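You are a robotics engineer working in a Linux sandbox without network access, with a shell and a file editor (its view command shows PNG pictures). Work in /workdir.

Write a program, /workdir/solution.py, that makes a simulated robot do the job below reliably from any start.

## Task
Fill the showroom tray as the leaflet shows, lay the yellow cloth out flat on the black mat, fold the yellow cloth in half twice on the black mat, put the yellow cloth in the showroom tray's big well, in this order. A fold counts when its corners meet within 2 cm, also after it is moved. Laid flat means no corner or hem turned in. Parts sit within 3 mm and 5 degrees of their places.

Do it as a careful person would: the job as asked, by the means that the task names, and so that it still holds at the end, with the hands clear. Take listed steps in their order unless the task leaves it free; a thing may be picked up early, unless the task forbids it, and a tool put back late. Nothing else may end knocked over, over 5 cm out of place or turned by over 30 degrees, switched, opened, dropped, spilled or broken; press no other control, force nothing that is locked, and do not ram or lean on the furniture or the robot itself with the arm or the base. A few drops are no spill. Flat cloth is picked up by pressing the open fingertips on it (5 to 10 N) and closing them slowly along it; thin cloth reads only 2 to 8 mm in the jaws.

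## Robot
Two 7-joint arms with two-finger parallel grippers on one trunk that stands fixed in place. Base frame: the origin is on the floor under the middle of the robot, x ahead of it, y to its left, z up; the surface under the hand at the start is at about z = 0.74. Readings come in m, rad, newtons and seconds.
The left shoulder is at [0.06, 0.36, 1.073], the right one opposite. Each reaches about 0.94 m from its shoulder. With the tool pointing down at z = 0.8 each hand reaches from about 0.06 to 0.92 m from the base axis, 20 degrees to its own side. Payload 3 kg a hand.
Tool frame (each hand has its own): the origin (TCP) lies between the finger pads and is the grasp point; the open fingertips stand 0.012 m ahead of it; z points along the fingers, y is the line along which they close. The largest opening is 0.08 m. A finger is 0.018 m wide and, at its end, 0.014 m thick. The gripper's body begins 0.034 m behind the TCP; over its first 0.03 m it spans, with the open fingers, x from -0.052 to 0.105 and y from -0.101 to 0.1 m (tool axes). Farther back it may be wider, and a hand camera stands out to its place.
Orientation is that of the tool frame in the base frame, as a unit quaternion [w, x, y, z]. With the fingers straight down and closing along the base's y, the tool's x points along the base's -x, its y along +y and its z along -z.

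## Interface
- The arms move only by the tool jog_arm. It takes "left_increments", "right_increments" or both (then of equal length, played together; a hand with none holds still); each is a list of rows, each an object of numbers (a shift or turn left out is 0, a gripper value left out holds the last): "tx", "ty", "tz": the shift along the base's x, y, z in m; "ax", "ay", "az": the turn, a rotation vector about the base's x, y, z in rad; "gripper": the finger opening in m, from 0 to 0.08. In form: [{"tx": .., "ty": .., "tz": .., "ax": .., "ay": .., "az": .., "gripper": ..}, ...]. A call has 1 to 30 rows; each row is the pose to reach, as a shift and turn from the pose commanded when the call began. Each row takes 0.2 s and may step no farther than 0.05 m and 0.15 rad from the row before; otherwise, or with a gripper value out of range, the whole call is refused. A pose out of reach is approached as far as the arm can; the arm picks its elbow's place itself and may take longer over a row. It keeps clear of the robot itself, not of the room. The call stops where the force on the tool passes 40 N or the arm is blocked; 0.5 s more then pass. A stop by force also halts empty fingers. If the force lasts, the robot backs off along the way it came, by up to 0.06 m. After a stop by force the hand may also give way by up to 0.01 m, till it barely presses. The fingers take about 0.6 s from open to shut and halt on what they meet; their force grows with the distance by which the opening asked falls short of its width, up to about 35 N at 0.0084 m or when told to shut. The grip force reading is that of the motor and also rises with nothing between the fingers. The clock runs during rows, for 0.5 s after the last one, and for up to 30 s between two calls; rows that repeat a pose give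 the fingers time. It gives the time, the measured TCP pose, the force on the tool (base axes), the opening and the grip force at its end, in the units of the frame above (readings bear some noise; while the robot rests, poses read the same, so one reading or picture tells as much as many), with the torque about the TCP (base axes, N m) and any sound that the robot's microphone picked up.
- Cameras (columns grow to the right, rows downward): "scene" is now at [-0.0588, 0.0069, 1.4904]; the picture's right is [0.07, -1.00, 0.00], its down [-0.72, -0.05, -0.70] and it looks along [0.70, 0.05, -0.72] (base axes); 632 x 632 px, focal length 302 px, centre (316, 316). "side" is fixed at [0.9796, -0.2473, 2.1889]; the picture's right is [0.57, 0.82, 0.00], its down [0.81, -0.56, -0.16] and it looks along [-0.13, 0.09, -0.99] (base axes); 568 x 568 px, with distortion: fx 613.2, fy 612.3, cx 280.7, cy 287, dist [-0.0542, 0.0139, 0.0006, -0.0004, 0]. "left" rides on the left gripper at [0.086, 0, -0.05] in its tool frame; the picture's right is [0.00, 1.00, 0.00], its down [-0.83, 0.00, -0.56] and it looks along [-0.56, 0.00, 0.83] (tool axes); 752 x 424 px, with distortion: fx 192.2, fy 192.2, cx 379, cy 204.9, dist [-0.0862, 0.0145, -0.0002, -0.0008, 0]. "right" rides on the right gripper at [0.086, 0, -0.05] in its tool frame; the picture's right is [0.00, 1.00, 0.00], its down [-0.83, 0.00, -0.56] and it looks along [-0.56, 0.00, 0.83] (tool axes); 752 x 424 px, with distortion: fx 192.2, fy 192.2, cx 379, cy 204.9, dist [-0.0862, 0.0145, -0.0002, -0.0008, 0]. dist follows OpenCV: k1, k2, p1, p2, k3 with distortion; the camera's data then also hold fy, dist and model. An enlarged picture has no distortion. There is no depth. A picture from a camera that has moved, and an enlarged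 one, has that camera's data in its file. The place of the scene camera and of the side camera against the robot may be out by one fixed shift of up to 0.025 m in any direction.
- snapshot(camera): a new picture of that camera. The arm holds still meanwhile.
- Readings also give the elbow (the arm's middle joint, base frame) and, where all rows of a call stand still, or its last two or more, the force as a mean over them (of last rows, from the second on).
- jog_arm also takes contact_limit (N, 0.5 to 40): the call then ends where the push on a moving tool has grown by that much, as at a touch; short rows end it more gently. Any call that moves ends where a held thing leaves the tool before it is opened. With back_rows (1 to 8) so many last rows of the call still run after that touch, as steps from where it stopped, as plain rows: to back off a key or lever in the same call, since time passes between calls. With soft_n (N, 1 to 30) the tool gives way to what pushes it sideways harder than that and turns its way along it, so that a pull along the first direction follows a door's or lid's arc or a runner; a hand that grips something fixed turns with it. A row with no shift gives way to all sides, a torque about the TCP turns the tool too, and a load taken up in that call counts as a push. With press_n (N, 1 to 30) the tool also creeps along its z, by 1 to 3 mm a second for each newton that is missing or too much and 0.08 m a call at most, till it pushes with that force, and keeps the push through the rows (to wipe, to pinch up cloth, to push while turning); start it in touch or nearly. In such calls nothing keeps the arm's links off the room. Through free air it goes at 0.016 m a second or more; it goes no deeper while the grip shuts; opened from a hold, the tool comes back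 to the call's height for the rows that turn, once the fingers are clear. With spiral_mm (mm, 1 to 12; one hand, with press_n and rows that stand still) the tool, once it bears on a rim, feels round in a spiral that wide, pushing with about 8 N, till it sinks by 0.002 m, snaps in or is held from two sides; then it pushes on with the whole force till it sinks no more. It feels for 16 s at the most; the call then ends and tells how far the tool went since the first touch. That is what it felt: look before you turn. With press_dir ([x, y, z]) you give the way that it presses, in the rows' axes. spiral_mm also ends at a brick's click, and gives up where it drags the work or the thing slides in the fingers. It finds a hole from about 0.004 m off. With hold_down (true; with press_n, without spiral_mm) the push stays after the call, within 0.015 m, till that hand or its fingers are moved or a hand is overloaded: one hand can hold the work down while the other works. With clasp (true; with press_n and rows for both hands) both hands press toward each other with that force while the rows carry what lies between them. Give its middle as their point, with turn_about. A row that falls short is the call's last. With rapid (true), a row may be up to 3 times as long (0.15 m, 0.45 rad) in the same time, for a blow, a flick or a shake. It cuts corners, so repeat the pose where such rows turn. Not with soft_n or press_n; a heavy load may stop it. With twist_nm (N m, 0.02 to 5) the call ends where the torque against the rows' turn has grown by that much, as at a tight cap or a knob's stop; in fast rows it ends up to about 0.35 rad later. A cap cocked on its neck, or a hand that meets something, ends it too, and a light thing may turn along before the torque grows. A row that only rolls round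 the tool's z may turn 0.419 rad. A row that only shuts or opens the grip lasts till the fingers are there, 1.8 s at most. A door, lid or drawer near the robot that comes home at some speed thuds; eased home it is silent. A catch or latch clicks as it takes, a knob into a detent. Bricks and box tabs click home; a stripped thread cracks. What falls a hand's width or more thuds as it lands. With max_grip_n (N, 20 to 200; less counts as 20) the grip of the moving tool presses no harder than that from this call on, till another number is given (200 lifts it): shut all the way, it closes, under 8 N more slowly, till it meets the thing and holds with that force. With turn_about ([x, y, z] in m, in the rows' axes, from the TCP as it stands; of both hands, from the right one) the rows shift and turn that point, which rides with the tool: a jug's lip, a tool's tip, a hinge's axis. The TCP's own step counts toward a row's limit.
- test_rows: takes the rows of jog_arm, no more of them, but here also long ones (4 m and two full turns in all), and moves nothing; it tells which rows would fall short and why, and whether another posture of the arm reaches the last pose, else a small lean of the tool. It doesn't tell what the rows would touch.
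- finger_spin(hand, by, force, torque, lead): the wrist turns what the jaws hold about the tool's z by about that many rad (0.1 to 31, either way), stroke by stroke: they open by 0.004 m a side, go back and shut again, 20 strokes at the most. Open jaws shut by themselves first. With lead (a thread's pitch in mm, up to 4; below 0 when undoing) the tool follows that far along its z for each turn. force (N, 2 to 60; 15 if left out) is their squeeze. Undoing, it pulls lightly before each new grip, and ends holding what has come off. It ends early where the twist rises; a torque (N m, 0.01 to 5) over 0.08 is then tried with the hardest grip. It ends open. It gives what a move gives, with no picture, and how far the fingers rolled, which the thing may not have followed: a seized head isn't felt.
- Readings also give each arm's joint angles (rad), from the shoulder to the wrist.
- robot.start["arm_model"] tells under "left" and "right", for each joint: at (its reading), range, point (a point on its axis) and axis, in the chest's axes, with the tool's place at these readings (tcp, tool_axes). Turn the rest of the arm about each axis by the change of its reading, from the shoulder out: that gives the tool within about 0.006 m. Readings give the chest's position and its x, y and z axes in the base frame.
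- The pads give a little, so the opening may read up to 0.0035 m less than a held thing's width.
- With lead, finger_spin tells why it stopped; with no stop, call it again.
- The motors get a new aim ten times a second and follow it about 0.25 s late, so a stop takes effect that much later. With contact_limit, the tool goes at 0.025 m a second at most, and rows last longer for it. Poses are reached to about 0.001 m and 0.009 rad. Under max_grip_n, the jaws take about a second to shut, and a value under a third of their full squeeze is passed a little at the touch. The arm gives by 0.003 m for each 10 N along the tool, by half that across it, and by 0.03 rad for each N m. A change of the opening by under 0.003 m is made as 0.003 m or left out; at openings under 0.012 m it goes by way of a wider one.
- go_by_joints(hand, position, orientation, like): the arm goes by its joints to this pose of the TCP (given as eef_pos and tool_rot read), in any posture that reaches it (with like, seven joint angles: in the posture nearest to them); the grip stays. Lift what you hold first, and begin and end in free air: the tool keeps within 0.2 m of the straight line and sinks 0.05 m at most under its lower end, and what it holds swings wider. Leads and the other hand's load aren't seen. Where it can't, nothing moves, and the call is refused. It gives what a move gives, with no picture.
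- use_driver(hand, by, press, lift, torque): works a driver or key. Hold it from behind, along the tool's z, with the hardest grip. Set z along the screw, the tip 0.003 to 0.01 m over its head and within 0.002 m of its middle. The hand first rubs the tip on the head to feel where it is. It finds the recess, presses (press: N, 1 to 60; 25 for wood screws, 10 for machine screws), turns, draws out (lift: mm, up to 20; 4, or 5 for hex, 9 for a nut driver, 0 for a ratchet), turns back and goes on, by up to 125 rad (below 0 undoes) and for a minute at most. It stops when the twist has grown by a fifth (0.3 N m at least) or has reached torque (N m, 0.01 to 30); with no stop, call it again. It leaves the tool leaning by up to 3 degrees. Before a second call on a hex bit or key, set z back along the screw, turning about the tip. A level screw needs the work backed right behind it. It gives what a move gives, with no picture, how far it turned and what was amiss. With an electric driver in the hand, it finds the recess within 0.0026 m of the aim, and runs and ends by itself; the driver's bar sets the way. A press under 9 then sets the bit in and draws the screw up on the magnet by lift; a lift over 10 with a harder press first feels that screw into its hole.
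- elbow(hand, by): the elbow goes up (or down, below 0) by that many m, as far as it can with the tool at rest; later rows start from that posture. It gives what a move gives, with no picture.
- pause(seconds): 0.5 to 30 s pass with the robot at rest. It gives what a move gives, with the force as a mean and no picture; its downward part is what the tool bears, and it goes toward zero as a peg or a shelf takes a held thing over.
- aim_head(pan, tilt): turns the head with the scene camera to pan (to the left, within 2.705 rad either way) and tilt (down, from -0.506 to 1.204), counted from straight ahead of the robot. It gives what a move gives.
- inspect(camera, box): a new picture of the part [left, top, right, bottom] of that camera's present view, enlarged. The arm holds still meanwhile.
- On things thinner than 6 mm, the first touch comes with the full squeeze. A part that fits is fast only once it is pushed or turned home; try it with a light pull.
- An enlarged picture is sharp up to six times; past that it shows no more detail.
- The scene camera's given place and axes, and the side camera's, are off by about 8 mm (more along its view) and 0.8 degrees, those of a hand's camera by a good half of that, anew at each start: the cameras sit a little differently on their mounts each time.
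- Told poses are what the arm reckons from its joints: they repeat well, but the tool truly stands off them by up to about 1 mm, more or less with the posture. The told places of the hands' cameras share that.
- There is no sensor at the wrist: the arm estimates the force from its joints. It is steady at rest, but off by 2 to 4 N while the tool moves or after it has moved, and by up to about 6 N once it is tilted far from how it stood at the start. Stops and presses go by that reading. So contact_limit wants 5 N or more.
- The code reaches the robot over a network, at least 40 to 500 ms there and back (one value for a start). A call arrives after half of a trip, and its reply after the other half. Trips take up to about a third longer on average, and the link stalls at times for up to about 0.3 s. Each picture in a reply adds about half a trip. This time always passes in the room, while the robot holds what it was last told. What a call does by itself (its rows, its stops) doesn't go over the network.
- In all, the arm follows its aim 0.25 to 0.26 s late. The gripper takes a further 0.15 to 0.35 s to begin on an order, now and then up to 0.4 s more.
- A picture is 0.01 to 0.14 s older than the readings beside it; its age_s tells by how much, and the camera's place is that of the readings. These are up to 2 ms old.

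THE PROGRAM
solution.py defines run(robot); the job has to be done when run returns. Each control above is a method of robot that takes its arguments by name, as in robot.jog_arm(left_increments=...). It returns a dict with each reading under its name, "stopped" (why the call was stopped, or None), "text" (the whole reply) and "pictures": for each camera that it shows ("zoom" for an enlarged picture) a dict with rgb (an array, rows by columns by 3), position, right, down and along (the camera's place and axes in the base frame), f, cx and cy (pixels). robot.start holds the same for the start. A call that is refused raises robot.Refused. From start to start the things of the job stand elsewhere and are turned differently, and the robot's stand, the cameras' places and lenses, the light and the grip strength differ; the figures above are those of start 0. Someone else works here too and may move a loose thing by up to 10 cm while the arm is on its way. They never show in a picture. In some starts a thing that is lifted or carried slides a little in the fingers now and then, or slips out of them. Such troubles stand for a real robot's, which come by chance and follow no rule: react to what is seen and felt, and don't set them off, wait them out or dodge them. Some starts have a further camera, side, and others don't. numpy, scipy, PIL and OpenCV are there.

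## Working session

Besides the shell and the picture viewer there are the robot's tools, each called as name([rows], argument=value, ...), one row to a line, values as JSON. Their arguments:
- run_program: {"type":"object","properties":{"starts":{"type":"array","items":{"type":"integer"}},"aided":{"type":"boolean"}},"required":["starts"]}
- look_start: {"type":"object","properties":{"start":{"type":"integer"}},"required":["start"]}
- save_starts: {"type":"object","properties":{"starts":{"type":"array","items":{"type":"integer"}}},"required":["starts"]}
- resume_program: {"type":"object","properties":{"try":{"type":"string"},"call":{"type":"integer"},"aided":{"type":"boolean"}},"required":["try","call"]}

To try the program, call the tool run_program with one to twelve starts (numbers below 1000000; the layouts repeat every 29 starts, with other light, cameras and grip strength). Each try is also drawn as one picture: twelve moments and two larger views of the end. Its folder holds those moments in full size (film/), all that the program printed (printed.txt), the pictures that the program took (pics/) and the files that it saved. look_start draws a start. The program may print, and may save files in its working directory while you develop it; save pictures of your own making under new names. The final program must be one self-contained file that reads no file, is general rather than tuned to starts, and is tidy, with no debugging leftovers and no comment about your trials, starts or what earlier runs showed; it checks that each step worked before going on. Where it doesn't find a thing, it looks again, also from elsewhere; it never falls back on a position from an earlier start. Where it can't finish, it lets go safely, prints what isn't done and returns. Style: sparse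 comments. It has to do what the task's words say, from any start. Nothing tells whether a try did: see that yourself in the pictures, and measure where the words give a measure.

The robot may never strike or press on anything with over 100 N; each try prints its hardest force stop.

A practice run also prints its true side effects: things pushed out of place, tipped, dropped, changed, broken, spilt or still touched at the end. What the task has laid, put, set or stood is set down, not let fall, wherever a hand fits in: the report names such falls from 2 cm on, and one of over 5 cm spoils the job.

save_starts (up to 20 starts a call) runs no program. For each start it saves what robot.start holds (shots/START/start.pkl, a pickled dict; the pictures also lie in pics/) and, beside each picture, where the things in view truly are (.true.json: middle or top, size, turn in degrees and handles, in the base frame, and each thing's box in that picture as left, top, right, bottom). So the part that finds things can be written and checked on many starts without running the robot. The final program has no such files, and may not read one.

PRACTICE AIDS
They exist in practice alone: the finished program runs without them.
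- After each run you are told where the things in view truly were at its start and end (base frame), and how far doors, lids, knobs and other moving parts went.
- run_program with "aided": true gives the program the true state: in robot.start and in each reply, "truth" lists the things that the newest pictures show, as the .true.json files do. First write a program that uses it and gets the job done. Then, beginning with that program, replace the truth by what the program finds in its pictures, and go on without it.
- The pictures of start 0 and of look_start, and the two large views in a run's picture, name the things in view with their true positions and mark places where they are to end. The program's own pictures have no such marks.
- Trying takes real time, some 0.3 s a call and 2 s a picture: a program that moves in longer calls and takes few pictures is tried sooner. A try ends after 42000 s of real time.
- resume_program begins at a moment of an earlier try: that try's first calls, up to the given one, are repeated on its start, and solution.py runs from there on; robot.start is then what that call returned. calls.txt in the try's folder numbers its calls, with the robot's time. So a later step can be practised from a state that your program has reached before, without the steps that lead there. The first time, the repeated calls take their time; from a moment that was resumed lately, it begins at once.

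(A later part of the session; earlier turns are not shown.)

```bash
cd /workdir; wc -l src/*.py; grep -n "def spread" -A70 src/e_cloth.py | head -220
```

```text
   338 src/a_core.py
   467 src/b_see.py
   323 src/c_room.py
   529 src/d_tray.py
   748 src/e_cloth.py
    39 src/f_main.py
  2444 total
439:    def spread(self, cloth):
440-        """Take two tips, pull the cloth taut between them and lay it out."""
441-        rig, arms, choice = self.rig, self.rig.arms, self.choose(cloth)
442-        if choice is None or len(self.areas) > 1 and max(self.areas[-2:] + [cloth.area]) < 0.5 * SIDE ** 2:
443-            return self.fetch(cloth)
444-        spots, way, shift = choice[1:]
445-        note('pair', round(choice[0], 2), *spots, way, shift)
446-        if shift.any():
447-            return self.move(cloth, shift)
448-        if not self.pinch(self.stance(spots), toward=cloth.middle):
449-            return self.missed.extend(spots)
450-        middle, grips = self.grips(arms)
451-
452-        def apart(width, spacing):
453-            return {arm: (arm.side * spacing / 2 * LEFT, np.array([arm.side * QUARTER, -0.3 * (width < 0.19), 0]))
454-                    for arm in arms}
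455-
456-        width = 2 * norm(grips[rig.left][0]) - 0.003
457-        self.areas.append(cloth.area)
458-        self.where, self.rucks, self.missed, self.uncurled, self.moves = self.bench, [], [], [], 0
459-        if not (self.carry(grips, middle, 0.12, speed=0.15) and self.carry(apart(width, width), self.bench, 0.3) and
460-                self.carry(apart(width, 0.36), self.bench, 0.3, speed=0.025, contact_limit=5)):
461-            return None
462-        width = 2 * norm(self.grips(arms)[1][rig.left][0]) - 0.008
463-        length, area = self.hanging(self.bench, 0.3)
464-        note('taut', round(width, 3), round(length, 3), round(area / SIDE ** 2, 2))
465-        grips = apart(width, width)
466-        # Held by a whole hem, it is let go over the table's edge, where the pinched rucks fall open.
467-        self.over_edge = not self.over_edge and way < 0 and 0.18 < width < SIDE and area > 0.66 * SIDE ** 2 and length > 0.18
468-        if self.over_edge:
469-            end, way, tilt = np.array([self.room.front - 0.03, self.home[1]]), -AHEAD, 0.6
470-            self.lays += 1
471-        else:
472-            ends = [np.array([self.room.front + ahead, self.bench[1] + max(0, width / 2 - 0.13)]) for ahead in np.arange(0.3, 0.23, -0.01)]
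473-            end, way, tilt = next((end for end in ends if self.fits(self.held(grips, end, 0.009))), ends[-1]), AHEAD, 0
474-            self.rucks = [end + offset for offset, _ in grips.values()]
475-        self.where = end - 0.11 * way
476-        if self.lay(grips, end, way, np.clip(length, 0.21, 0.25), tilt):
477-            self.let_go(arms)
478-        return None
479-
480-    def move(self, cloth, shift):
481-        """Draw the whole cloth along by its leading side."""
482-        self.moves += 1
483-        if self.moves < 6 and self.slide(*cloth.foothold(unit(shift)), shift):
484-            self.where, self.rucks = cloth.middle + shift, [ruck + shift for ruck in self.rucks]
485-        else:
486-            self.fetch(cloth)
487-
488-    def fetch(self, cloth):
489-        """Lift the cloth by one tip, so that its folds fall open, and lay it out where both hands get at it."""
490-        tips = [(tip.merit, tip.pos + 0.038 * tip.inward) for tip in cloth.tips] + [(0, cloth.middle)]
491-        tips.sort(key=lambda tip: sum(norm(tip[1] - other) < 0.03 for other in self.missed) - tip[0])
492-        arms = self.rig.arms[::1 if cloth.middle[1] > self.bench[1] - 0.08 else -1]
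493-        for (_, spot), arm, turn in itertools.product(tips, arms, (0, 0.8, 1.6, 2.4)):
494-            square = heading(spot - cloth.middle) + turn
495-            pose = self.toe(arm, spot, square, (0, 0.3, 0.6))
496-            if pose is not None:
497-                pose[2] += self.room.floor(spot) - self.room.table
498-            if self.fits({arm: pose}):
499-                break
500-        else:
501-            raise Trouble('the cloth is out of reach')
502-        note('fetch', arm.name, spot)
503-        if not self.pinch({arm: pose}, toward=cloth.middle):
504-            return self.missed.append(spot)
505-        middle, grips = self.grips([arm])
506-        end = np.array([self.room.front + 0.13, self.bench[1] + 0.185 + 0.035 * arm.side])
507-        upright = {arm: (0 * end, arm.angles * [1, 0, 0])}
508-        upright[arm][1][0] = arm.azimuth(end) + arm.side * np.clip(arm.side * (arm.angles[0] - arm.azimuth(middle)), 1, 4)
509-        self.where, self.rucks, self.missed, self.areas, self.moves = end - 0.18 * LEFT, [end], [], [], 0
```

```bash
cd /workdir; cat src/f_main.py; grep -n "def shortfall" -A110 src/e_cloth.py
```

```text
# ---------------------------------------------------------------- the job

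def fill_tray(room):
    room.find_tray()
    room.find_leaflet()
    room.locate(STOCK)
    room.calibrate()
    room.find_mat()
    Filler(room).fill()


def fold_cloth(room):
    Folder(room).finish()


def clear_hands(room):
    """Set down whatever is still held, and take both hands up and away."""
    for arm in room.rig.arms:
        if arm.opening == 0:
            arm.go(level(arm.pose, room.table + TIP), speed=0.025, contact_limit=7)
            arm.grip(min(arm.width + 0.012, 0.08))
        if arm.pos[2] < room.table + 0.15:
            arm.go(level(arm.pose, room.table + 0.16), speed=0.1)
    for arm in room.rig.arms * bool(room.tray):
        room.park(arm)


def run(robot):
    room = Room(Rig(robot))
    left = ['fill the showroom tray', 'lay the cloth flat, fold it twice and put it in the big well']
    try:
        for step in (fill_tray, fold_cloth):
            step(room)
            left.pop(0)
    except (Trouble, robot.Refused) as trouble:
        print(f"Not done: {'; '.join(left)} ({trouble})")
    clear_hands(room)
673:    def shortfall(self, cloth, k):
674-        """By how much and which way the top layer falls short of the packet's corner k, in a slanting look."""
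675-        corner, out = at(cloth.corners[k], cloth.z), unit(cloth.corners[k] - cloth.corners[k - 2])
676-        target = corner - at(0.017 * out, 0)
677-        if not self.room.aim(cloth.arm, target, [target + at(far * out, 0.17) for far in (0.15, 0.11, 0.07)]):
678-            return SIDE * out
679-        top = top_corner(cloth.arm.camera.zoom(cube(target, [0.04, 0.04, 0.01])), corner, out)
680-        rim = cloth.points[np.linalg.norm(cloth.points - corner[:2], axis=1) < 0.03]
681-        gap = max((way * ((rim - top) @ way).max() for way in map(along, heading(out) + np.linspace(-0.6, 0.6, 7))), key=norm)
682-        note('meet', norm(gap), gap)
683-        return gap
684-
685-    def corners_meet(self, cloth, k, slack):
686-        """Whether the layers end together at the packet's corner k, if need be after a stroke or two.
687-
688-        The slack is how far a top corner seems to fall short there just by standing up.
689-        """
690-        gaps = [self.shortfall(cloth, k)]
691-        while norm(gaps[-1]) > slack + 0.0075 and len(gaps) < 3:
692-            self.dress(cloth, k, min(norm(gaps[-1]) - slack, 0.015) * unit(gaps[-1]))
693-            cloth = self.look()
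694-            gaps.append(self.shortfall(cloth, k))
695-        # A stroke takes the hidden layers along only half as far as the top one.
696-        return (max(map(norm, gaps)) + norm(gaps[-1])) / 2 < slack + 0.0135 + 0.0015 * self.packets
697-
698-    def on_mat(self, cloth):
699-        return self.room.off_mat(cloth.points).max() < 0.008 * bool(self.folds)
700-
701-    def in_well(self, cloth):
702-        tray = self.room.tray
703-        return rim_distance((cloth.points - tray.pos[:2]) @ tray.rot[:2, :2], (0.087, 0.089), 0).max() < 0.01
704-
705-    def finish(self):
706-        for _ in range(120):
707-            cloth = self.look()
708-            if self.folds == 2 and self.measures(cloth, SIDE / 2, 0.025 + 0.018 * self.folded, 0.018, 0.008, 0.016 + 0.007 * self.folded):
709-                if self.in_well(cloth) and self.corners_meet(cloth, 2, 0.005):
710-                    return
711-                self.folded = self.folded or self.on_mat(cloth) and self.corners_meet(cloth, 0, 0.0105)
712-                if self.folded and self.moves < 5 and self.room.off_mat(cloth.middle) < 0.03:
713-                    corner = self.loose_corner(cloth)
714-                    short = min(PACKET_OVER + corner[0], cloth.middle[0] - 0.04) - self.room.front
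715-                    self.moves += 1
716-                    if short < 0.012:
717-                        self.stow(cloth, corner)
718-                    else:
719-                        self.shove(cloth, short + 0.01 * (self.moves > 2))
720-                    continue
721-            self.work_on(cloth)
722-        raise Trouble('the cloth would not come right')
723-
724-    def work_on(self, cloth):
725-        """The next step with a cloth that is no neat packet."""
726-        inset, nooks = cloth.against_square()
727-        # A big tuck mostly falls open when the cloth is laid again, so it is only worked on if it stays.
728-        lays = np.clip(self.lays, 1, 3)
729-        out = inset < 0.011 + 0.003 * lays and max(nook.flaw for nook in nooks) < 0.03 + 0.012 * lays and \
730-            cloth.area > SIDE ** 2 and abs(heading(cloth.ahead)) < 0.3
731-        # A corner that has been handled much keeps some waves.
732-        turned = [k for k, nook in enumerate(nooks) if nook.flaw > 0.0225 + 0.0005 * self.lays + 0.002 * (k in self.uncurled)]
733-        curled = [k for k in turned if k not in self.uncurled]
734-        flat = out and inset < 0.009 and not turned
735-        self.folds, self.laid = 0, flat and (self.laid or self.on_mat(cloth))
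736-        if self.laid:
737-            self.fold_once(cloth)
738-        elif self.room.off_tray(cloth.points).min() < 0:
739-            self.fetch(cloth)
740-        elif cloth.points[:, 0].min() < self.room.front + 0.004:
741-            self.move(cloth, max(0.06, self.home[0] + SIDE / 2 - cloth.edge_point(AHEAD)[0]) * AHEAD)
742-        elif out and curled:
743-            self.uncurled.append(curled[0])
744-            self.uncurl(cloth, curled[0])
745-        elif flat:
746-            self.move(cloth, self.mat_corner + 0.012 - cloth.points.min(0))
747-        else:
748-            self.spread(cloth)
```

```bash
cd /workdir; sed -n 1,438p src/e_cloth.py
```

```text
# ---------------------------------------------------------------- seeing the cloth

SIDE, CELL, FRINGE = 0.27, 0.001, 0.002
AHEAD, LEFT = np.eye(2)
Tip = collections.namedtuple('Tip', 'pos inward merit index')
Nook = collections.namedtuple('Nook', 'pos out flaw')  # where two hems would meet, and how badly the cloth falls short there


class Outline:
    """The rim of the yellow area that a view shows at this height, anticlockwise in steps of a millimetre.

    Its corners are the outermost points near right, far right, far left and near left.
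    """

    def __init__(self, view, z, middle):
        grid = mesh(middle - 0.33, middle + 0.33, CELL)
        pixels = view.project(np.dstack([grid, np.full(grid.shape[:2], z)]))
        shown = view.sees(pixels, 1) & (sample(hand_mask(view), pixels) == 0)
        mask = ((sample(tint(view, 'yellow'), pixels) > 0.5) & shown).astype(np.uint8)
        mask = cv2.morphologyEx(mask, cv2.MORPH_CLOSE, np.ones((3, 3), np.uint8))
        rims = cv2.findContours(mask, cv2.RETR_EXTERNAL, cv2.CHAIN_APPROX_NONE)[0]
        rim = max(rims, key=cv2.contourArea, default=np.zeros((1, 1, 2), np.int32))
        self.arm, self.z, self.area = view.camera.arm, z, cv2.contourArea(rim) * CELL ** 2
        self.found = self.area > 0.004
        if not self.found:
            return
        self.middle = grid[cv2.drawContours(0 * mask, [rim], 0, 1, cv2.FILLED) > 0].mean(0)
        self.whole = ndimage.binary_erosion(shown, iterations=3)[rim[:, 0, 1], rim[:, 0, 0]].mean() > 0.98
        loop = grid[rim[:, 0, 1], rim[:, 0, 0]][np.arange(-1, len(rim))]
        run = np.r_[0, np.cumsum(np.linalg.norm(np.diff(ndimage.gaussian_filter1d(loop, 1, axis=0), axis=0), axis=1))]
        self.points = np.stack([np.interp(np.arange(0, run[-1], CELL), run, loop[:, k]) for k in range(2)], -1)
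        self.tips = [self.tip(view, k) for k in self.bends(14, 0.5)]
        axis = along(wrap(math.radians(cv2.minAreaRect((self.points / CELL).astype(np.float32))[2]), QUARTER))
        self.corners = np.array([self.points[np.argmax(self.points @ (ahead * axis + left * perp(axis)))]
                                 for ahead, left in ((-1, -1), (1, -1), (1, 1), (-1, 1))])
        hems = np.roll(self.corners, -1, axis=0) - self.corners
        depth = np.min([(self.points - a) @ perp(unit(hem)) for a, hem in zip(self.corners, hems)], axis=0)
        self.sides, self.dent, self.bulge = np.linalg.norm(hems, axis=1), depth.max(), -depth.min()
        self.across = unit(hems[1] - hems[3])
        self.ahead = -perp(self.across)

    def stretch(self, first, last):
        return self.points[np.arange(first, last + 1) % len(self.points)]

    def bends(self, reach, least):
        back, ahead = (np.roll(self.points, n, axis=0) - self.points for n in (reach, -reach))
        turn = np.arctan2(ahead[:, 0] * back[:, 1] - ahead[:, 1] * back[:, 0], -(ahead * back).sum(1))
        return np.flatnonzero((turn > least) & (turn == ndimage.maximum_filter1d(turn, 2 * reach - 3, mode='wrap')))

    def tip(self, view, k):
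        """A bend of the rim, with a merit that tells how much it looks like one of the cloth's own corners."""
        sides, rough = [], 0.0
        for points in (self.stretch(k + 3, k + 28), self.stretch(k - 28, k - 3)):
            _, spread, axes = np.linalg.svd(points - points.mean(0))
            sides.append(axes[0] * np.sign(axes[0] @ (points.mean(0) - self.points[k])))
            rough += spread[1] / 5
        blunt = math.acos(np.clip(sides[0] @ sides[1], -1, 1)) - QUARTER
        patch = self.points[k] + lattice(*[np.linspace(0.006, 0.036, 11)] * 2) @ np.array(sides)
        light = sample(cv2.blur(view.rgb[..., 0], (3, 3)), view.project(np.c_[patch, np.full(len(patch), self.z)]))
        shade = light.std() / max(light.mean(), 1)
        merit = math.exp(-(blunt / (0.5 if blunt > 0 else 1.0)) ** 2 - (rough / 0.004) ** 2 - (shade / 0.12) ** 2)
        return Tip(self.points[k], unit(sides[0] + sides[1]), merit, k)

    def edge_point(self, direction, start=None):
        """Where a line from the middle leaves the cloth in this direction."""
        offsets = self.points - (self.middle if start is None else start)
        return self.points[np.argmax(offsets @ direction - 30 * np.abs(offsets @ perp(direction)))] - FRINGE * direction

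    def against_square(self):
        """How far the rim lies inside the flat cloth that fits it best, and how it fills each corner of that."""
        half, nooks = SIDE / 2 + 0.0005, []
        place = optimize.least_squares(lambda p: rim_distance((self.points - p[:2]) @ rot_z(p[2])[:2, :2], (half, half), 0),
                                       [*self.middle, heading(self.ahead)], loss='cauchy', f_scale=0.002).x
        for k in range(4):
            axes = rot_z(place[2] + (k + 2) * QUARTER)[:2, :2]
            inside = half - (self.points - place[:2]) @ axes
            far = np.linalg.norm(inside, axis=1)
            near = inside[far < far.min() + 0.05]
            depth = (near - near.min(0)) @ unit([1, 1])
            blunt = np.ptp(near[depth < depth.min() + 0.006] @ unit([1, -1]))
            nooks.append(Nook(place[:2] + axes @ (half - near.min(0)), axes @ unit([1, 1]), far.min() + depth.min() + blunt / 4))
        return -rim_distance(inside - half, (half, half), 0).min(), nooks

    def foothold(self, direction):
        """A spot far out in this direction, and an opening, at which both fingertips stand well on the cloth."""
        rim = self.points.astype(np.float32)
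        for opening, ahead in itertools.product((0.07, 0.04, 0.01), np.arange(0.2, -0.01, -0.005)):
            spot, aside = self.middle + ahead * direction, (opening / 2 + 0.007) * perp(direction)
            if all(cv2.pointPolygonTest(rim, tuple(map(float, tip)), True) > 0.02 for tip in (spot - aside, spot + aside)):
                break
        return spot, opening


def top_corner(view, corner, out):
    """The corner of a packet's top layer, which is the smooth area that the first hem bounds."""
    grid = corner[:2] + mesh((-0.05, -0.04), (0.015, 0.04), CELL / 4) @ np.array([out, perp(out)])
    pixels = view.project(np.dstack([grid, np.full(grid.shape[:2], corner[2])]))
    yellow = sample(tint(view, 'yellow'), pixels) > 0.5
    slope = ndimage.gaussian_gradient_magnitude(np.log(sample(view.rgb, pixels).sum(-1) + 10.0), 1.2)
    inside = np.s_[:40, 120:200]
    areas = ndimage.label(ndimage.binary_opening(yellow & (slope < 0.012 + 2.5 * np.median(slope[inside])), iterations=3))[0]
    top = grid[areas == 1 + np.bincount(areas[inside].ravel(), minlength=2)[1:].argmax()]
    return max(top, key=out.dot, default=grid[0, 0])


def front_edge(view, mat, table):
    """How far ahead the table begins: at the first big change of colour on this side of the mat."""
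    grid = mesh(mat.pos[:2] - [MAT.half[0] + 0.15, 0.15], mat.pos[:2] + [-MAT.half[0] - 0.012, 0.15], 0.002)[::-1]
    pixels = view.project(np.dstack([grid, np.full(grid.shape[:2], table)]))
    colours = sample(view.rgb, pixels).astype(float)
    clear = view.sees(pixels, 1) & (sample(hand_mask(view), pixels) == 0) & (sample(tint(view, 'yellow'), pixels) < 0.1)
    clear &= clear[:5].all(0)
    change = np.linalg.norm(colours - np.median(colours[:5], axis=0), axis=-1)
    steps = np.flatnonzero((((change > 35) & clear).sum(1) > 0.6 * clear.sum(1)) & (clear.sum(1) > 15))
    return [grid[step, 0, 0] for step in steps[:1]]


# ---------------------------------------------------------------- handling the cloth

SPLAY = 0.28  # by which hands that work side by side lean apart
LEVEL = np.array([0, -1.5, 0])  # the tilt that points the fingers ahead
CLAMP = np.array([-QUARTER, -SPLAY, 0])  # the right hand's angles before that tilt
WAY_IN = (0.035, 0.07, 0.16, 0), (0.045, 0.07, 0.14, 0.5), (0.045, 0.06, 0.11, 1), (0.045, 0.015, -0.007, 1), (0, 0, -0.007, 1)
PLOUGH = (0, 0.002), (0.01, 0.002), (0.028, 0.008), (0.04, 0.005), (0.05, 0.002)
PACKET_OVER = 0.036  # how far the packet's corners hang over the table's edge to be clamped


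class Hands:
    """Moves with cloth in the fingers. A grip is the fingertips' offset from the held middle, and the hand's angles."""

    def __init__(self, room):
        self.room, self.rig = room, room.rig
        self.surface, self.push = room.mat.pos[2], 0
        self.bench = np.array([room.mat.pos[0] - 0.05, max(0.03, room.tray.pos[1] + 0.27)])

    def toe(self, arm, spot, yaw, pitches):
        """The pose with the fingertips' lowest edge on this spot, at the first of these pitches in reach."""
        for pitch in pitches:
            toe = tool_rot([yaw, pitch, 0]) @ [-0.009 * np.sign(pitch), 0, TIP]
            pose = arm.unwrap(np.r_[at(spot, self.surface + 0.001) - toe, yaw, pitch, 0])
            if min(arm.slack([pose, raised(pose, 0.05)])) > 0.008:
                return pose
        return None

    def held(self, grips, middle, rise, tilt=0 * UP):
        """Poses for these grips; a hand leans toward its shoulder as far as it must to get there."""
        poses = {}
        for arm, (offset, angles) in grips.items():
            point, axis = at(middle + offset, self.surface + rise), at(perp(along(arm.azimuth(middle + offset))), 0)
            for lean in np.arange(0, 0.31 + min(3 * rise, 0.4) + max(tilt @ axis, 0), 0.05):
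                rot = rot_vec(-lean * axis) @ rot_vec(tilt) @ tool_rot(angles)
                poses[arm] = np.r_[point - TIP * rot[:, 2], tool_angles(rot, angles[0])]
                if arm.slack(poses[arm]) > 0.015:
                    break
        return poses

    def fits(self, poses):
        return all(pose is not None and arm.slack(pose) > 0.005 and
                   min(self.room.gaps(arm, raised(pose, 0.004), 0.04, self.room.parts).values()) > 0
                   for arm, pose in poses.items())

    def grips(self, arms):
        """The held middle and the grips, as the hands stand."""
        tips = {arm: (arm.pos + TIP * arm.rot[:, 2])[:2] for arm in arms}
        middle = np.mean(list(tips.values()), axis=0)
        return middle, {arm: (tips[arm] - middle, arm.angles.copy()) for arm in arms}

    @staticmethod
    def turned(grips, by):
        return {arm: (rot_z(by)[:2, :2] @ offset, angles + [by, 0, 0]) for arm, (offset, angles) in grips.items()}

    def rise(self, arms, by=0.1):
        return self.rig.go({arm: [raised(arm.pose, min(by, 0.02)), raised(arm.pose, by)] for arm in arms}, speed=0.1)

    def withdraw(self):
        """Bring both hands up and well apart."""
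        rig = self.rig
        low = [arm for arm in rig.arms if arm.pos[2] < self.surface + 0.1]
        if low:
            self.rise(low)
        line = (rig.left.pos - rig.right.pos)[:2]
        if line[1] < 0.3:
            rig.go({arm: [moved(arm.pose, arm.side * (0.02 * unit(line) + aside * LEFT), aside / 5) for aside in (0, 0.12)]
                    for arm in rig.arms})

    def approach(self, poses, opening):
        """Bring the open hands over these poses; tell whether they got there."""
        room, rig = self.room, self.rig
        self.withdraw()
        for arm in rig.arms:
            if arm not in poses:
                room.park(arm)
        for arm, pose in poses.items():
            if not room.travel(arm, moved(pose, arm.side * 0.12 * LEFT * (len(poses) - 1), 0.13), opening):
                return False
        return rig.go({arm: [raised(pose, 0.06)] for arm, pose in poses.items()}, opening=opening)

    def land(self, poses, force):
        """Press the fingertips down with this force, over and above what the arms read in free air."""
        if not self.rig.go({arm: [raised(pose, 0.006)] for arm, pose in poses.items()}, speed=0.07):
            return False
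        self.push = force + float(np.clip(max(arm.read('ft_force')[2] for arm in poses), 0, 5))
        for _ in range(3):
            self.press(poses, [next(iter(poses)).opening] * 5)
            note('landed', self.push, poses)
            if min(arm.read('ft_force')[2] for arm in poses) > self.push - 2.5:
                break
        return not self.rig.last['stopped']

    def jaws(self, arms, openings, shift=0 * UP, **options):
        rows = [dict(zip(('gripper', 'tx', 'ty', 'tz'), map(float, (opening, *(shift * k / len(openings))))))
                for k, opening in enumerate(openings, 1)]
        for arm in arms:
            arm.opening = float(openings[-1])
        return self.rig.jog(dict.fromkeys(arms, rows), max_grip_n=200, **options)

    def press(self, arms, openings):
        return self.jaws(arms, openings, press_n=self.push, press_dir=[0, 0, -1])

    def rub(self, arm, *shifts):
        """Move the landed fingertips slowly along, pressing."""
        return arm.go(*[moved(arm.pose, shift) for shift in shifts], speed=0.025, press_n=self.push, press_dir=[0, 0, -1])

    def shut(self, arms):
        """Close the landed fingers slowly, and lift them clear."""
        if self.press(arms, np.r_[np.arange(next(iter(arms)).opening, 0, -0.005)[1:], 0, 0, 0])['stopped']:
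            self.press(arms, [0] * 4)
        self.rise(arms, 0.012)
        note('pinched', *[arm.width for arm in arms])

    def pinch(self, poses, toward=None):
        """Gather the top layer between the fingertips; a hand that misses tries again, a little toward that point."""
        empty, opening = poses, 0.04
        if not self.approach(poses, opening):
            return False
        for force in (5.5, 7.5, 9):
            if not self.land(empty, force):
                break
            self.shut(empty)
            empty = {arm: pose if toward is None else moved(pose, 0.012 * unit(toward - pose[:2]))
                     for arm, pose in empty.items() if not self.holds(arm)}
            if not empty:
                return True
            for arm in empty:
                arm.grip(opening)
        self.let_go(poses)
        return False

    @staticmethod
    def holds(arm):
        return 0.0008 < arm.width < 0.02

    def let_go(self, arms):
        self.jaws(arms, np.maximum((0.012, 0.02, 0.025, 0.025, 0.025), max(arm.opening for arm in arms)))
        self.rise(arms, 0.05)
        self.rig.go({arm: [raised(arm.pose, 0.05)] for arm in arms}, speed=0.05, opening=0.08)

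    def carry(self, grips, *place, **options):
        """Take the held cloth to this middle, rise and tilt; if that fails, put it down."""
        poses = self.held(grips, *place)
        for _ in range(3):
            self.rig.go({arm: [pose] for arm, pose in poses.items()}, **options)
            if not all(map(self.holds, grips)):
                break
            if 'contact_limit' in options or all(norm(arm.pos - pose[:3]) < 0.015 for arm, pose in poses.items()):
                return True
            if not any(arm.lost for arm in grips):
                break
        note('carry failed', self.rig.last['stopped'], *[arm.width for arm in grips])
        self.put_down(list(grips))
        return False

    def put_down(self, arms):
        """Feel the way down to the free part of the table with whatever is still held, and let go."""
        if any(map(self.holds, arms)):
            middle = self.grips(arms)[0]
            shift, drop = np.maximum(self.bench - middle, (-1, 0)), self.surface + 0.05 - min(arm.pos[2] for arm in arms)
            lift = (0.25 + drop) * (self.room.off_tray(middle) < 0.05)
            for step in (at(0 * shift, lift), at(shift + 0.04 * AHEAD, 0), at(-0.12 * AHEAD, drop - lift)):
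                self.rig.go({arm: [arm.pose + np.r_[step, 0, 0, 0]] for arm in arms}, speed=0.05, contact_limit=12)
        self.let_go(arms)

    def lay(self, grips, end, way, length, tilt):
        """Lay the hanging cloth out behind the hands, which go that way to the end."""
        return self.follow(grips, end, way, (-length - 0.04, length + 0.01, tilt), (0.03 - length, length - 0.025, tilt),
                           (-0.025, 0.022, tilt / 2), (0, 0.009, 0))

    def follow(self, grips, origin, way, *path):
        """Carry the cloth through these steps: distance that way from the origin, rise, and tilt of the hands."""
        return all(self.carry(grips, origin + ahead * way, rise, tilt * at(perp(way), 0), speed=0.08) for ahead, rise, tilt in path)

    def clamp(self, spot):
        """Take all layers that overhang the table's edge here between the level fingers of the right hand."""
        arm, brink = self.rig.right, np.array([self.room.front - 0.003, spot[1]])
        way_in = [self.held({arm: (-np.array(short), CLAMP)}, brink, rise, tilt * LEVEL)[arm] for *short, rise, tilt in WAY_IN]
        if arm.go(*way_in[:-1], speed=0.12, opening=0.08) and arm.go(way_in[-1], speed=0.04, contact_limit=12):
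            note('open', self)
            # The lower finger draws back as it rises, so that it lifts the drooping corners without turning them under.
            self.jaws([arm], np.linspace(0.075, 0.02, 12), at(spot - brink, 0.008))
            self.jaws([arm], (0.015, 0.01, 0.005, 0, 0, 0))
            note('open', self)
            if self.holds(arm):
                return True
        arm.grip(0.08)
        arm.go(*[pose for pose in way_in[-2::-1] if pose[2] > arm.pos[2] - 0.02], speed=0.12)
        return False

    def hoist(self, arms, rise, aside=0.0):
        """Lift the clamped cloth, and turn the right hand's fingers down on the way; tell the held middle and the grips."""
        (middle, grips), right = self.grips(arms), self.rig.right
        for ahead, up, tilt in ((0.01, 0.05, 1), (0.06, 0.12, 0.5), (0.1, rise, 0)):
            grips[right] = grips[right][0], tool_angles(rot_vec(tilt * LEVEL) @ tool_rot(CLAMP), CLAMP[0])
            if not self.carry(grips, middle + [ahead, aside * (1 - tilt) ** 3], up, speed=0.07):
                return middle, None
        return middle, grips

    def unclamp(self, arms, way, stroke=0.0):
        """Let go so that the clamped flap falls that way, pat it down, and stroke its upper layers out this far."""
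        right = self.rig.right
        flap = moved(right.pose, 0.018 * way, -0.004)
        self.jaws(arms, (0.012, 0.02, 0.03, 0.03, 0.03))
        note('open', self)
        self.rig.go({arm: [moved(arm.pose, ahead * way * (arm is right), up) for ahead, up in ((0.015, 0.01), (0.035, 0.05))]
                     for arm in arms}, speed=0.04)
        note('open', self)
        self.rig.go({arm: [raised(flap, 0.054) if arm is right else moved(arm.pose, 0.04 * LEFT)] for arm in arms}, speed=0.04, opening=0)
        self.land({right: flap}, 4)
        note('open', self)
        if stroke:
            self.rub(right, stroke * way)
        right.go(raised(right.pose, 0.05), speed=0.05)
        self.jaws(arms, [0.08])

    def slide(self, spot, opening, shift):
        """Draw the cloth along under the open fingertips."""
        for pitch, arm, turn in itertools.product((0, 0.15, 0.3, 0.45, 0.6), self.rig.arms, (0, math.pi)):
            start, end = (self.toe(arm, p, heading(shift) + turn, [pitch]) for p in (spot, spot + shift + 0.008 * unit(shift)))
            if self.fits({arm: start}) and self.fits({arm: end}) and abs(start[3] - end[3]) < 1:
                if not (self.approach({arm: start}, opening) and self.land({arm: start}, 4.5)):
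                    return False
                self.rub(arm, shift + 0.008 * unit(shift), shift)
                return self.rise([arm], 0.06)
        return False


class Folder(Hands):
    def __init__(self, room):
        super().__init__(room)
        self.where = room.mat.pos[:2]
        self.home, self.mat_corner = self.where - [0.03, 0.033], self.where - MAT.half[:2]
        self.rucks, self.missed, self.areas, self.uncurled = [], [], [], []
        self.folds = self.moves = self.lays = self.packets = 0
        self.over_edge = self.laid = self.folded = False
        self.chance = np.random.default_rng(0)

    # -- looking

    def view_of(self, spot):
        """A picture from straight above, clear of the fingers."""
        room, rig = self.room, self.rig
        arm = rig.left if spot[1] > room.tray.pos[1] + 0.2 else rig.right
        self.withdraw()
        room.park(rig.other(arm))
        yaw = arm.azimuth(spot) - 1.3 * (arm is rig.right)
        eye = at(spot - 0.1 * along(yaw), self.surface + 0.35)
        room.travel(arm, np.r_[eye - tool_rot([yaw, 0.6, 0]) @ LENS_PLACE, yaw, 0.6, 0], 0.08)
        return arm.camera.zoom(cube(at(spot, self.surface), [0.24, 0.24, 0]))

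    def look(self):
        room = self.room
        for self.where in (self.where, room.mat.pos[:2], self.bench, room.tray.pos[:2]):
            for _ in range(3):
                view = self.view_of(self.where)
                cloth = Outline(view, room.floor(self.where) + 0.004, self.where)
                room.fronts += front_edge(view, room.mat, room.table)
                if not cloth.found:
                    break
                off, self.where = norm(cloth.middle - self.where), cloth.middle
                if cloth.whole and off < 0.1:
                    break
            if cloth.found:
                note('look', cloth, self)
                return cloth
        raise Trouble('the cloth was not found')

    def hanging(self, middle, rise):
        """The length and the area of the cloth as it hangs from the hands, seen from the head."""
        points = lattice([middle[0]], middle[1] + np.arange(-0.2, 0.2, 0.004), self.surface + np.arange(rise, 0, -0.004))
        view = self.rig.head.zoom(points)
        mask = sample(tint(view, 'yellow'), view.project(points)).reshape(100, -1) > 0.5
        note('hanging', view)
        return 0.004 * np.sum(mask.sum(0) > 10), 0.004 ** 2 * mask.sum()

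    # -- laying it flat

    def pairs(self, cloth):
        """Ways to take two tips of the cloth: (merit, spots for the left and the right hand, side that they lie on)."""
        heap = cloth.area < 0.36 * SIDE ** 2
        for a, b in itertools.permutations(cloth.tips, 2):
            line, span = unit(a.pos - b.pos), norm(a.pos - b.pos)
            way = np.sign((cloth.middle - a.pos) @ perp(line))
            # A pinch at the very tip would crease the corner for good.
            spots = np.array([tip.pos + (0.025 if heap else 0.038) * tip.inward + 0.007 * way * perp(line) for tip in (a, b)])
            if norm(spots[0] - spots[1]) < 0.095 or abs(wrap(heading(spots[0] - spots[1]) - 1.75)) > 1.15:
                continue
            first, last = (a.index, b.index)[::-int(way)]
            between = cloth.stretch(first, last + len(cloth.points) * (last < first))
            notch = np.max((between - a.pos) @ perp(line) * way)
            spoilt = sum(norm(spot - other) < 0.035 for spot in spots for other in self.rucks + self.missed)
            hem = math.exp(-((len(between) * CELL - SIDE) / 0.035) ** 2) * (cloth.area > 0.4 * SIDE ** 2)
            merit = a.merit + b.merit + (1 + hem) * math.sqrt(a.merit * b.merit) + (1 + 20 * heap) * min(span, SIDE) + 0.5 * hem - \
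                25 * notch - 0.5 * (way > 0) - 0.4 * spoilt - 3 * (span > 0.3 and cloth.area > 0.7 * SIDE ** 2)
            yield merit + self.chance.normal(0, 0.2 * (len(self.areas) > 4)), spots, way

    def stance(self, spots):
        """Poses of both hands on these spots, back to back, if there are any."""
        line = spots[0] - spots[1]
        for skew in (0, -0.25, 0.25, -0.5, 0.5, -0.7, 0.7):
            yaw, room = heading(line) + skew, norm(line) * math.cos(skew)
            poses = {arm: self.toe(arm, spot, yaw + math.pi * (arm.side < 0), (0, -0.15, -0.3)[2 * (room < 0.19):])
                     for arm, spot in zip(self.rig.arms, spots)}
            if room > 0.094 and abs(wrap(yaw - 1.75)) < 1 and self.fits(poses):
                return poses
        return None

    def choose(self, cloth):
        """The best pair of tips, with the shift that first brings it within reach."""
        options = []
        for merit, spots, way in sorted(self.pairs(cloth), key=lambda pair: -pair[0])[:8]:
            toward = self.bench - spots.mean(0)
            shifts = [size * unit(toward) for size in np.r_[0, np.arange(0.04, norm(toward) + 0.04, 0.03)]]
            shift = next((shift for shift in shifts if self.stance(spots + 0.7 * shift)), None)
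            if shift is not None:
                options.append((merit - 0.5 * (1 + self.moves) ** 2 * shift.any(), spots, way, shift))
        return max(options, key=lambda option: option[0], default=None)
```

```bash
cd /workdir; sed -n 509,672p src/e_cloth.py; cat dev/chain.py; cat dev/gaps.py
```

```text
        self.where, self.rucks, self.missed, self.areas, self.moves = end - 0.18 * LEFT, [end], [], [], 0
        if self.carry(grips, middle, 0.2, speed=0.12) and self.carry(grips, end - 0.37 * LEFT, 0.38, speed=0.15) and \
                self.lay(upright, end, LEFT, 0.33, 0):
            self.let_go([arm])
        return None

    def uncurl(self, cloth, k):
        """Plough a corner open that is curled in on top, and bend its crease the other way with a half pinch."""
        self.moves = 0
        for _ in range(3):
            nook = cloth.against_square()[1][k]
            for pitch, arm, side in itertools.product((0, 0.15, 0.3), self.rig.arms, (1, -1)):
                start, end = ({arm: self.toe(arm, nook.pos - inside * nook.out, heading(side * perp(nook.out)), [pitch])}
                              for inside in (0.069, 0.019))
                if self.fits(start) and self.fits(end):
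                    if self.approach(start, 0.024) and self.land(start, 4):
                        arm.go(*[moved(arm.pose, far * nook.out, up) for far, up in PLOUGH], speed=0.02)
                        self.press([arm], [0.024] * 6)
                        self.press([arm], (0.021, 0.017, 0.014, 0.014, 0.014))
                        self.rise([arm], 0.06)
                    return
            self.move(cloth, -0.06 * AHEAD)
            cloth = self.look()

    # -- folding

    def fold_once(self, cloth):
        """Lift the flat cloth by the middles of its side hems, and lay it down doubled."""
        across, spots = cloth.across, {}
        for arm, middle in zip(self.rig.arms, (cloth.corners[2:].mean(0), cloth.corners[:2].mean(0))):
            spot = cloth.edge_point(arm.side * across, middle) - arm.side * 0.008 * across
            spots[arm] = spot + perp(across) * ((middle - spot) @ perp(across))
        nearer = unit(np.minimum(self.mat_corner - (0.02, 0.03) - cloth.points.min(0), (0, -0.01)))
        for far in np.arange(0, 0.1, 0.005):
            poses = {arm: self.toe(arm, spot + far * nearer, heading(arm.side * across), (0, -0.15, -0.3, -0.35))
                     for arm, spot in spots.items()}
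            if self.fits(poses):
                break
        if far:
            return self.move(cloth, (far + 0.008) * nearer)
        if not self.pinch(poses):
            return None
        middle, grips = self.grips(poses)
        square, brink = self.turned(grips, QUARTER - heading(across)), self.room.front - 0.035 - self.home[0]
        self.where = self.home
        self.over_edge = self.laid = self.folded = self.moves = False
        # Drawn up over the table's edge, the two layers lie down without a tuck.
        if self.carry(grips, middle, 0.145, speed=0.12) and \
                self.follow(square, self.home, AHEAD, (brink, 0.145, 0), (brink, 0.05, 0.15), (-0.04, 0.022, 0.3), (0, 0.009, 0.3)):
            self.rig.pause(1.5)
            self.take_end(square)
        return None

    def take_end(self, grips):
        """Lay the strip with its left corners over the table's edge, and bring the right hand round to those."""
        room, (left, right), way = self.room, self.rig.arms, along(QUARTER / 2)
        corner = np.array([room.front - 0.032, max(0.08, room.tray.pos[1] + 0.395)])
        end = corner + 0.122 * way - SIDE / 2 * perp(way)
        for share in np.linspace(0, 1, 4):
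            slant = self.turned(grips, share * heading(way))
            slant[left] = slant[left][0] * (1 - 0.04 * share), np.array([QUARTER, -SPLAY, 0])
            if not self.carry(slant, (1 - share) * (self.home - 0.07 * AHEAD) + share * (end - 0.25 * way), 0.14, speed=0.1):
                return
        self.where = end - SIDE / 4 * way
        if not self.follow(slant, end, way, (-0.13, 0.095, 0.1), (-0.035, 0.03, 0.15), (0, 0.011, 0.1)):
            return
        self.let_go([right])
        over = self.held({right: (0 * way, CLAMP)}, corner - [0, 0.065], 0.16)[right]
        right.go(level(right.pose, over[2]), over)
        for _ in range(2):
            strip = Outline(right.camera.zoom(cube(at(corner + 0.05 * AHEAD, self.surface), [0.07, 0.1, 0])), self.surface, corner)
            if not strip.found:
                break
            a, b = (strip.edge_point(side * LEFT, np.array([room.front + 0.004, corner[1]])) for side in (1, -1))
            corner = (a + b) / 2 + perp(a - b) / 2 + 0.004 * LEFT
            note('corner', LAST[0], corner, corner)
            if self.clamp(np.array([room.front - 0.006, corner[1]])):
                middle, grips = self.hoist([left, right], 0.26)
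                return grips and self.fold_again(grips, corner - middle, -perp(way))
        self.let_go([left])

    def lying_corner(self, arm, near, outward):
        """The corner on the mat that lies farthest out this way, and how far from it another layer's corner shows."""
        grid = mesh(near - 0.05, near + 0.05, CELL)
        points = np.dstack([grid, np.full(grid.shape[:2], self.surface + 0.002)])
        view = arm.camera.zoom(points)
        cloth = grid[ndimage.binary_opening(sample(tint(view, 'yellow'), view.project(points)) > 0.5)]
        out = cloth @ outward
        corner = cloth[out > out.max() - 0.006].mean(0) + 0.004 * outward if len(cloth) else near
        note('corner', view, near, corner)
        strip = Outline(view, self.surface + 0.002, near)
        tips = [tip for tip in strip.points[strip.bends(8, 0.8)] if view.sees(view.project(at(tip, strip.z)), 15)] if strip.found else []
        return corner, max((norm(tip - corner) for tip in tips if norm(tip - corner) < 0.045), default=0)

    def fold_again(self, grips, corner, length):
        """Draw the hanging strip's free end over the table's edge onto the mat, and bring the held end down onto it.

        The held corner's offset and the strip's lengthwise direction are those at which it was taken.
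        """
        way, start = along(-0.33), np.maximum(self.mat_corner + [0.035, 0.14], 0.14)
        self.where = start + 0.07 * way
        if not self.follow(self.turned(grips, heading(way) - heading(length)), start, way, (-0.135, 0.26, 0), (-0.135, 0.035, 0),
                           (0.08, 0.035, 0), (0.175, 0.12, 0), (0.115, 0.117, 0)):
            return
        (left, _), (right, split) = (self.lying_corner(arm, start + 0.025 * way + arm.side * SIDE / 4 * perp(way),
                                                       unit(arm.side * perp(way) - way)) for arm in grips)
        way = unit(way - 2 * perp(unit(left - right)))
        turn = heading(way) - heading(length) + 0.06
        note('turn', heading(way), corner, 'split', round(split * 1000))
        end = right + 0.002 * perp(way) - rot_z(turn)[:2, :2] @ (corner + 0.003 * LEFT)
        if self.follow(self.turned(grips, turn), end, way, (0.027, 0.045, -0.1), (0.009, 0.016, -0.15)):
            self.unclamp(grips, -along(turn))
            self.folds, self.packets = 2 * (split < 0.018 + 0.003 * self.packets), self.packets + 1

    def dress(self, cloth, k, shift):
        """Stroke the packet's upper layers out by this shift, toward its corner k."""
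        arm, spot = cloth.arm, cloth.corners[k] - shift + 0.03 * unit(cloth.middle - cloth.corners[k])
        for pitch, turn in itertools.product((0, 0.2, 0.4), (-1, 1, 0, 2)):
            pose = self.toe(arm, spot, heading(shift) + turn * QUARTER, [pitch])
            poses = {arm: None if pose is None else raised(pose, cloth.z + 0.004 - self.surface)}
            if self.fits(poses):
                if self.approach(poses, 0) and self.land(poses, 4):
                    self.rub(arm, shift)
                self.rise([arm], 0.06)
                return

    def shove(self, cloth, by):
        """Push the packet this much nearer to the table's edge; the fingers lean over its fold, so that it can't buckle."""
        arm, way = self.rig.left, unit(cloth.ahead + AHEAD)
        spot = cloth.edge_point(way, cloth.middle - 0.01 * LEFT) + 0.03 * way
        poses = {arm: self.toe(arm, spot, max(-0.4, arm.azimuth(spot) - 0.25), [0.65])}
        if self.fits(poses) and self.approach(poses, 0.07) and self.land(poses, 4):
            start = raised(arm.pose, 0.0015)
            arm.go(start, moved(start, -(by / way[0] + 0.034) * way), speed=0.03)
            note('shoved', self)
            arm.go(raised(arm.pose, 0.004), moved(arm.pose, 0.03 * way, 0.008), speed=0.03)
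            self.where = cloth.middle - by * way

    def loose_corner(self, cloth):
        """Where the packet's four corners would be if they didn't droop over the table's edge."""
        hem = cloth.edge_point(-LEFT, np.maximum(cloth.corners[0] + 0.015 * AHEAD, (self.room.front + 0.004, -1)))
        way = unit(hem - cloth.corners[1] - 0.1 * unit(cloth.corners[2] - cloth.corners[3]))
        return hem + way * ((cloth.corners[3] - hem) @ way)

    def stow(self, cloth, corner):
        """Take the packet by its four corners where they overhang, and lay it out in the big well."""
        room, arm, way = self.room, self.rig.right, along(self.room.tray.yaw + 0.72)
        spot = np.minimum(corner + 0.031 * unit(cloth.corners[2] - corner), (room.front - 0.006, 1))
        grips = {arm: (0 * way, np.array([heading(way) - QUARTER, max(heading(cloth.middle - spot) - SPLAY, -0.2), 0]))}
        note('stow', spot, grips[arm][1])
        if self.approach(self.held({arm: (0 * way, CLAMP)}, spot - WAY_IN[0][:2], 0.1), 0.08) and self.clamp(spot) and \
                self.hoist([arm], 0.21, min(0, 0.17 - spot[1]))[1]:
            self.where = room.tray.pos[:2]
            if self.follow(grips, self.where, way, (-0.11, 0.21, 0), (-0.11, 0.18, 0), (-0.07, 0.148, 0.1),
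                           (0.027, 0.045, 0.2), (0.052, 0.02, 0.2)):
                self.unclamp([arm], way, 0.006)

    # -- the whole

    @staticmethod
    def measures(cloth, side, short, long, dent, bulge):
        """Whether the cloth lies as a neat square of this size."""
        return side - short < cloth.sides.min() and cloth.sides.max() < side + long and cloth.dent < dent and cloth.bulge < bulge

import re,glob,numpy as np,collections,sys
T=[]
for f in sorted(glob.glob('runs/*/log.txt')):
    n=int(f.split('/')[1].split('_')[0])
    if n<int(sys.argv[1]): continue
    prev=None; act=None; info={}; before=None
    for l in open(f):
        if 'LOOK' in l and '%' in l:
            a=int(re.search(r'(\d+)%',l).group(1))
            if prev is not None and act: T.append(dict(run=f.split('/')[1],a=prev,b=a,act=act,before=before,t=int(l.split()[0]),**info)); before=act
            prev=a; act=None; info={}
        elif ' pair ' in l: info['merit']=float(l.split()[2]); v=[float(x) for x in re.findall(r'-?\d+\.?\d*',l.split('pair')[1])]; info['span']=np.hypot(v[1]-v[3],v[2]-v[4]); info['way']=v[5]
        elif 'taut' in l: act='spread'; info['w'],info['len'],info['ha']=map(float,l.split()[2:5])
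        elif re.search(r'fetch [lr]',l): act='fetch'
        elif 'carry failed' in l and prev is not None: act='lost'; info['why']=l[:150]
        elif 'pinched' in l: info['pw']=[float(x) for x in l.split('|')[0].split()[1:]]
bins=[0,36,43,50,56,62,70,80,95]
if __name__=='__main__':
  print(len(T),collections.Counter(t['act'] for t in T))
  for act in ('spread','fetch'):
    for bef in (None,'fetch','spread','lost'):
        for lo,hi in zip(bins,bins[1:]):
            b=sorted(t['b'] for t in T if t['act']==act and t['before']==bef and lo<=t['a']<hi)
            if b: print(act,'after',bef,f'{lo}-{hi}',len(b),'mean %.0f'%np.mean(b),'P>=55 %.2f'%np.mean(np.array(b)>=55),b if len(b)<26 else np.percentile(b,[5,25,50,75,95]))
  for t in T:
    if t['act']=='lost': print(t['run'],t['a'],t.get('pw'),t['why'].strip())
import numpy as np, itertools, sys
def gaps(name, c):
    c=np.array(c); d=[np.linalg.norm(a-b) for a,b in itertools.combinations(c,2)]; d2=[np.linalg.norm((a-b)[:2]) for a,b in itertools.combinations(c,2)]
    print(name, 'max3d %.1f max2d %.1f'%(max(d)*1e3,max(d2)*1e3), np.round(np.array(d)*1e3))
if __name__=='__main__':
  for n,c in {223:[[0.704, -0.236, 0.756], [0.689, -0.246, 0.752], [0.703, -0.226, 0.749], [0.701, -0.235, 0.756]],
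224:[[0.688, -0.261, 0.749], [0.691, -0.266, 0.749], [0.694, -0.27, 0.751], [0.688, -0.27, 0.751]],
225:[[0.7, -0.275, 0.756], [0.698, -0.284, 0.758], [0.7, -0.283, 0.758], [0.7, -0.284, 0.753]],
226:[[0.695, -0.174, 0.749], [0.69, -0.175, 0.75], [0.693, -0.173, 0.751], [0.697, -0.177, 0.754]],
227:[[0.695, -0.368, 0.75], [0.702, -0.369, 0.752], [0.701, -0.381, 0.75], [0.7, -0.387, 0.752]],
228:[[0.699, -0.374, 0.755], [0.698, -0.379, 0.749], [0.695, -0.373, 0.752], [0.691, -0.374, 0.752]],
229:[[0.707, -0.278, 0.749], [0.702, -0.275, 0.756], [0.703, -0.276, 0.755], [0.709, -0.281, 0.753]],
230:[[0.699, -0.334, 0.751], [0.699, -0.337, 0.752], [0.698, -0.331, 0.749], [0.697, -0.333, 0.75]],
231:[[0.701, -0.273, 0.749], [0.704, -0.273, 0.749], [0.695, -0.276, 0.751], [0.697, -0.287, 0.757]],
232:[[0.692, -0.264, 0.749], [0.697, -0.277, 0.749], [0.699, -0.274, 0.752], [0.693, -0.278, 0.751]],
233:[[0.706, -0.226, 0.751], [0.705, -0.229, 0.752], [0.692, -0.218, 0.749], [0.694, -0.221, 0.749]],
243:[[0.704, -0.272, 0.749], [0.707, -0.278, 0.749], [0.699, -0.274, 0.751], [0.702, -0.281, 0.753]]}.items(): gaps(n,c)
```

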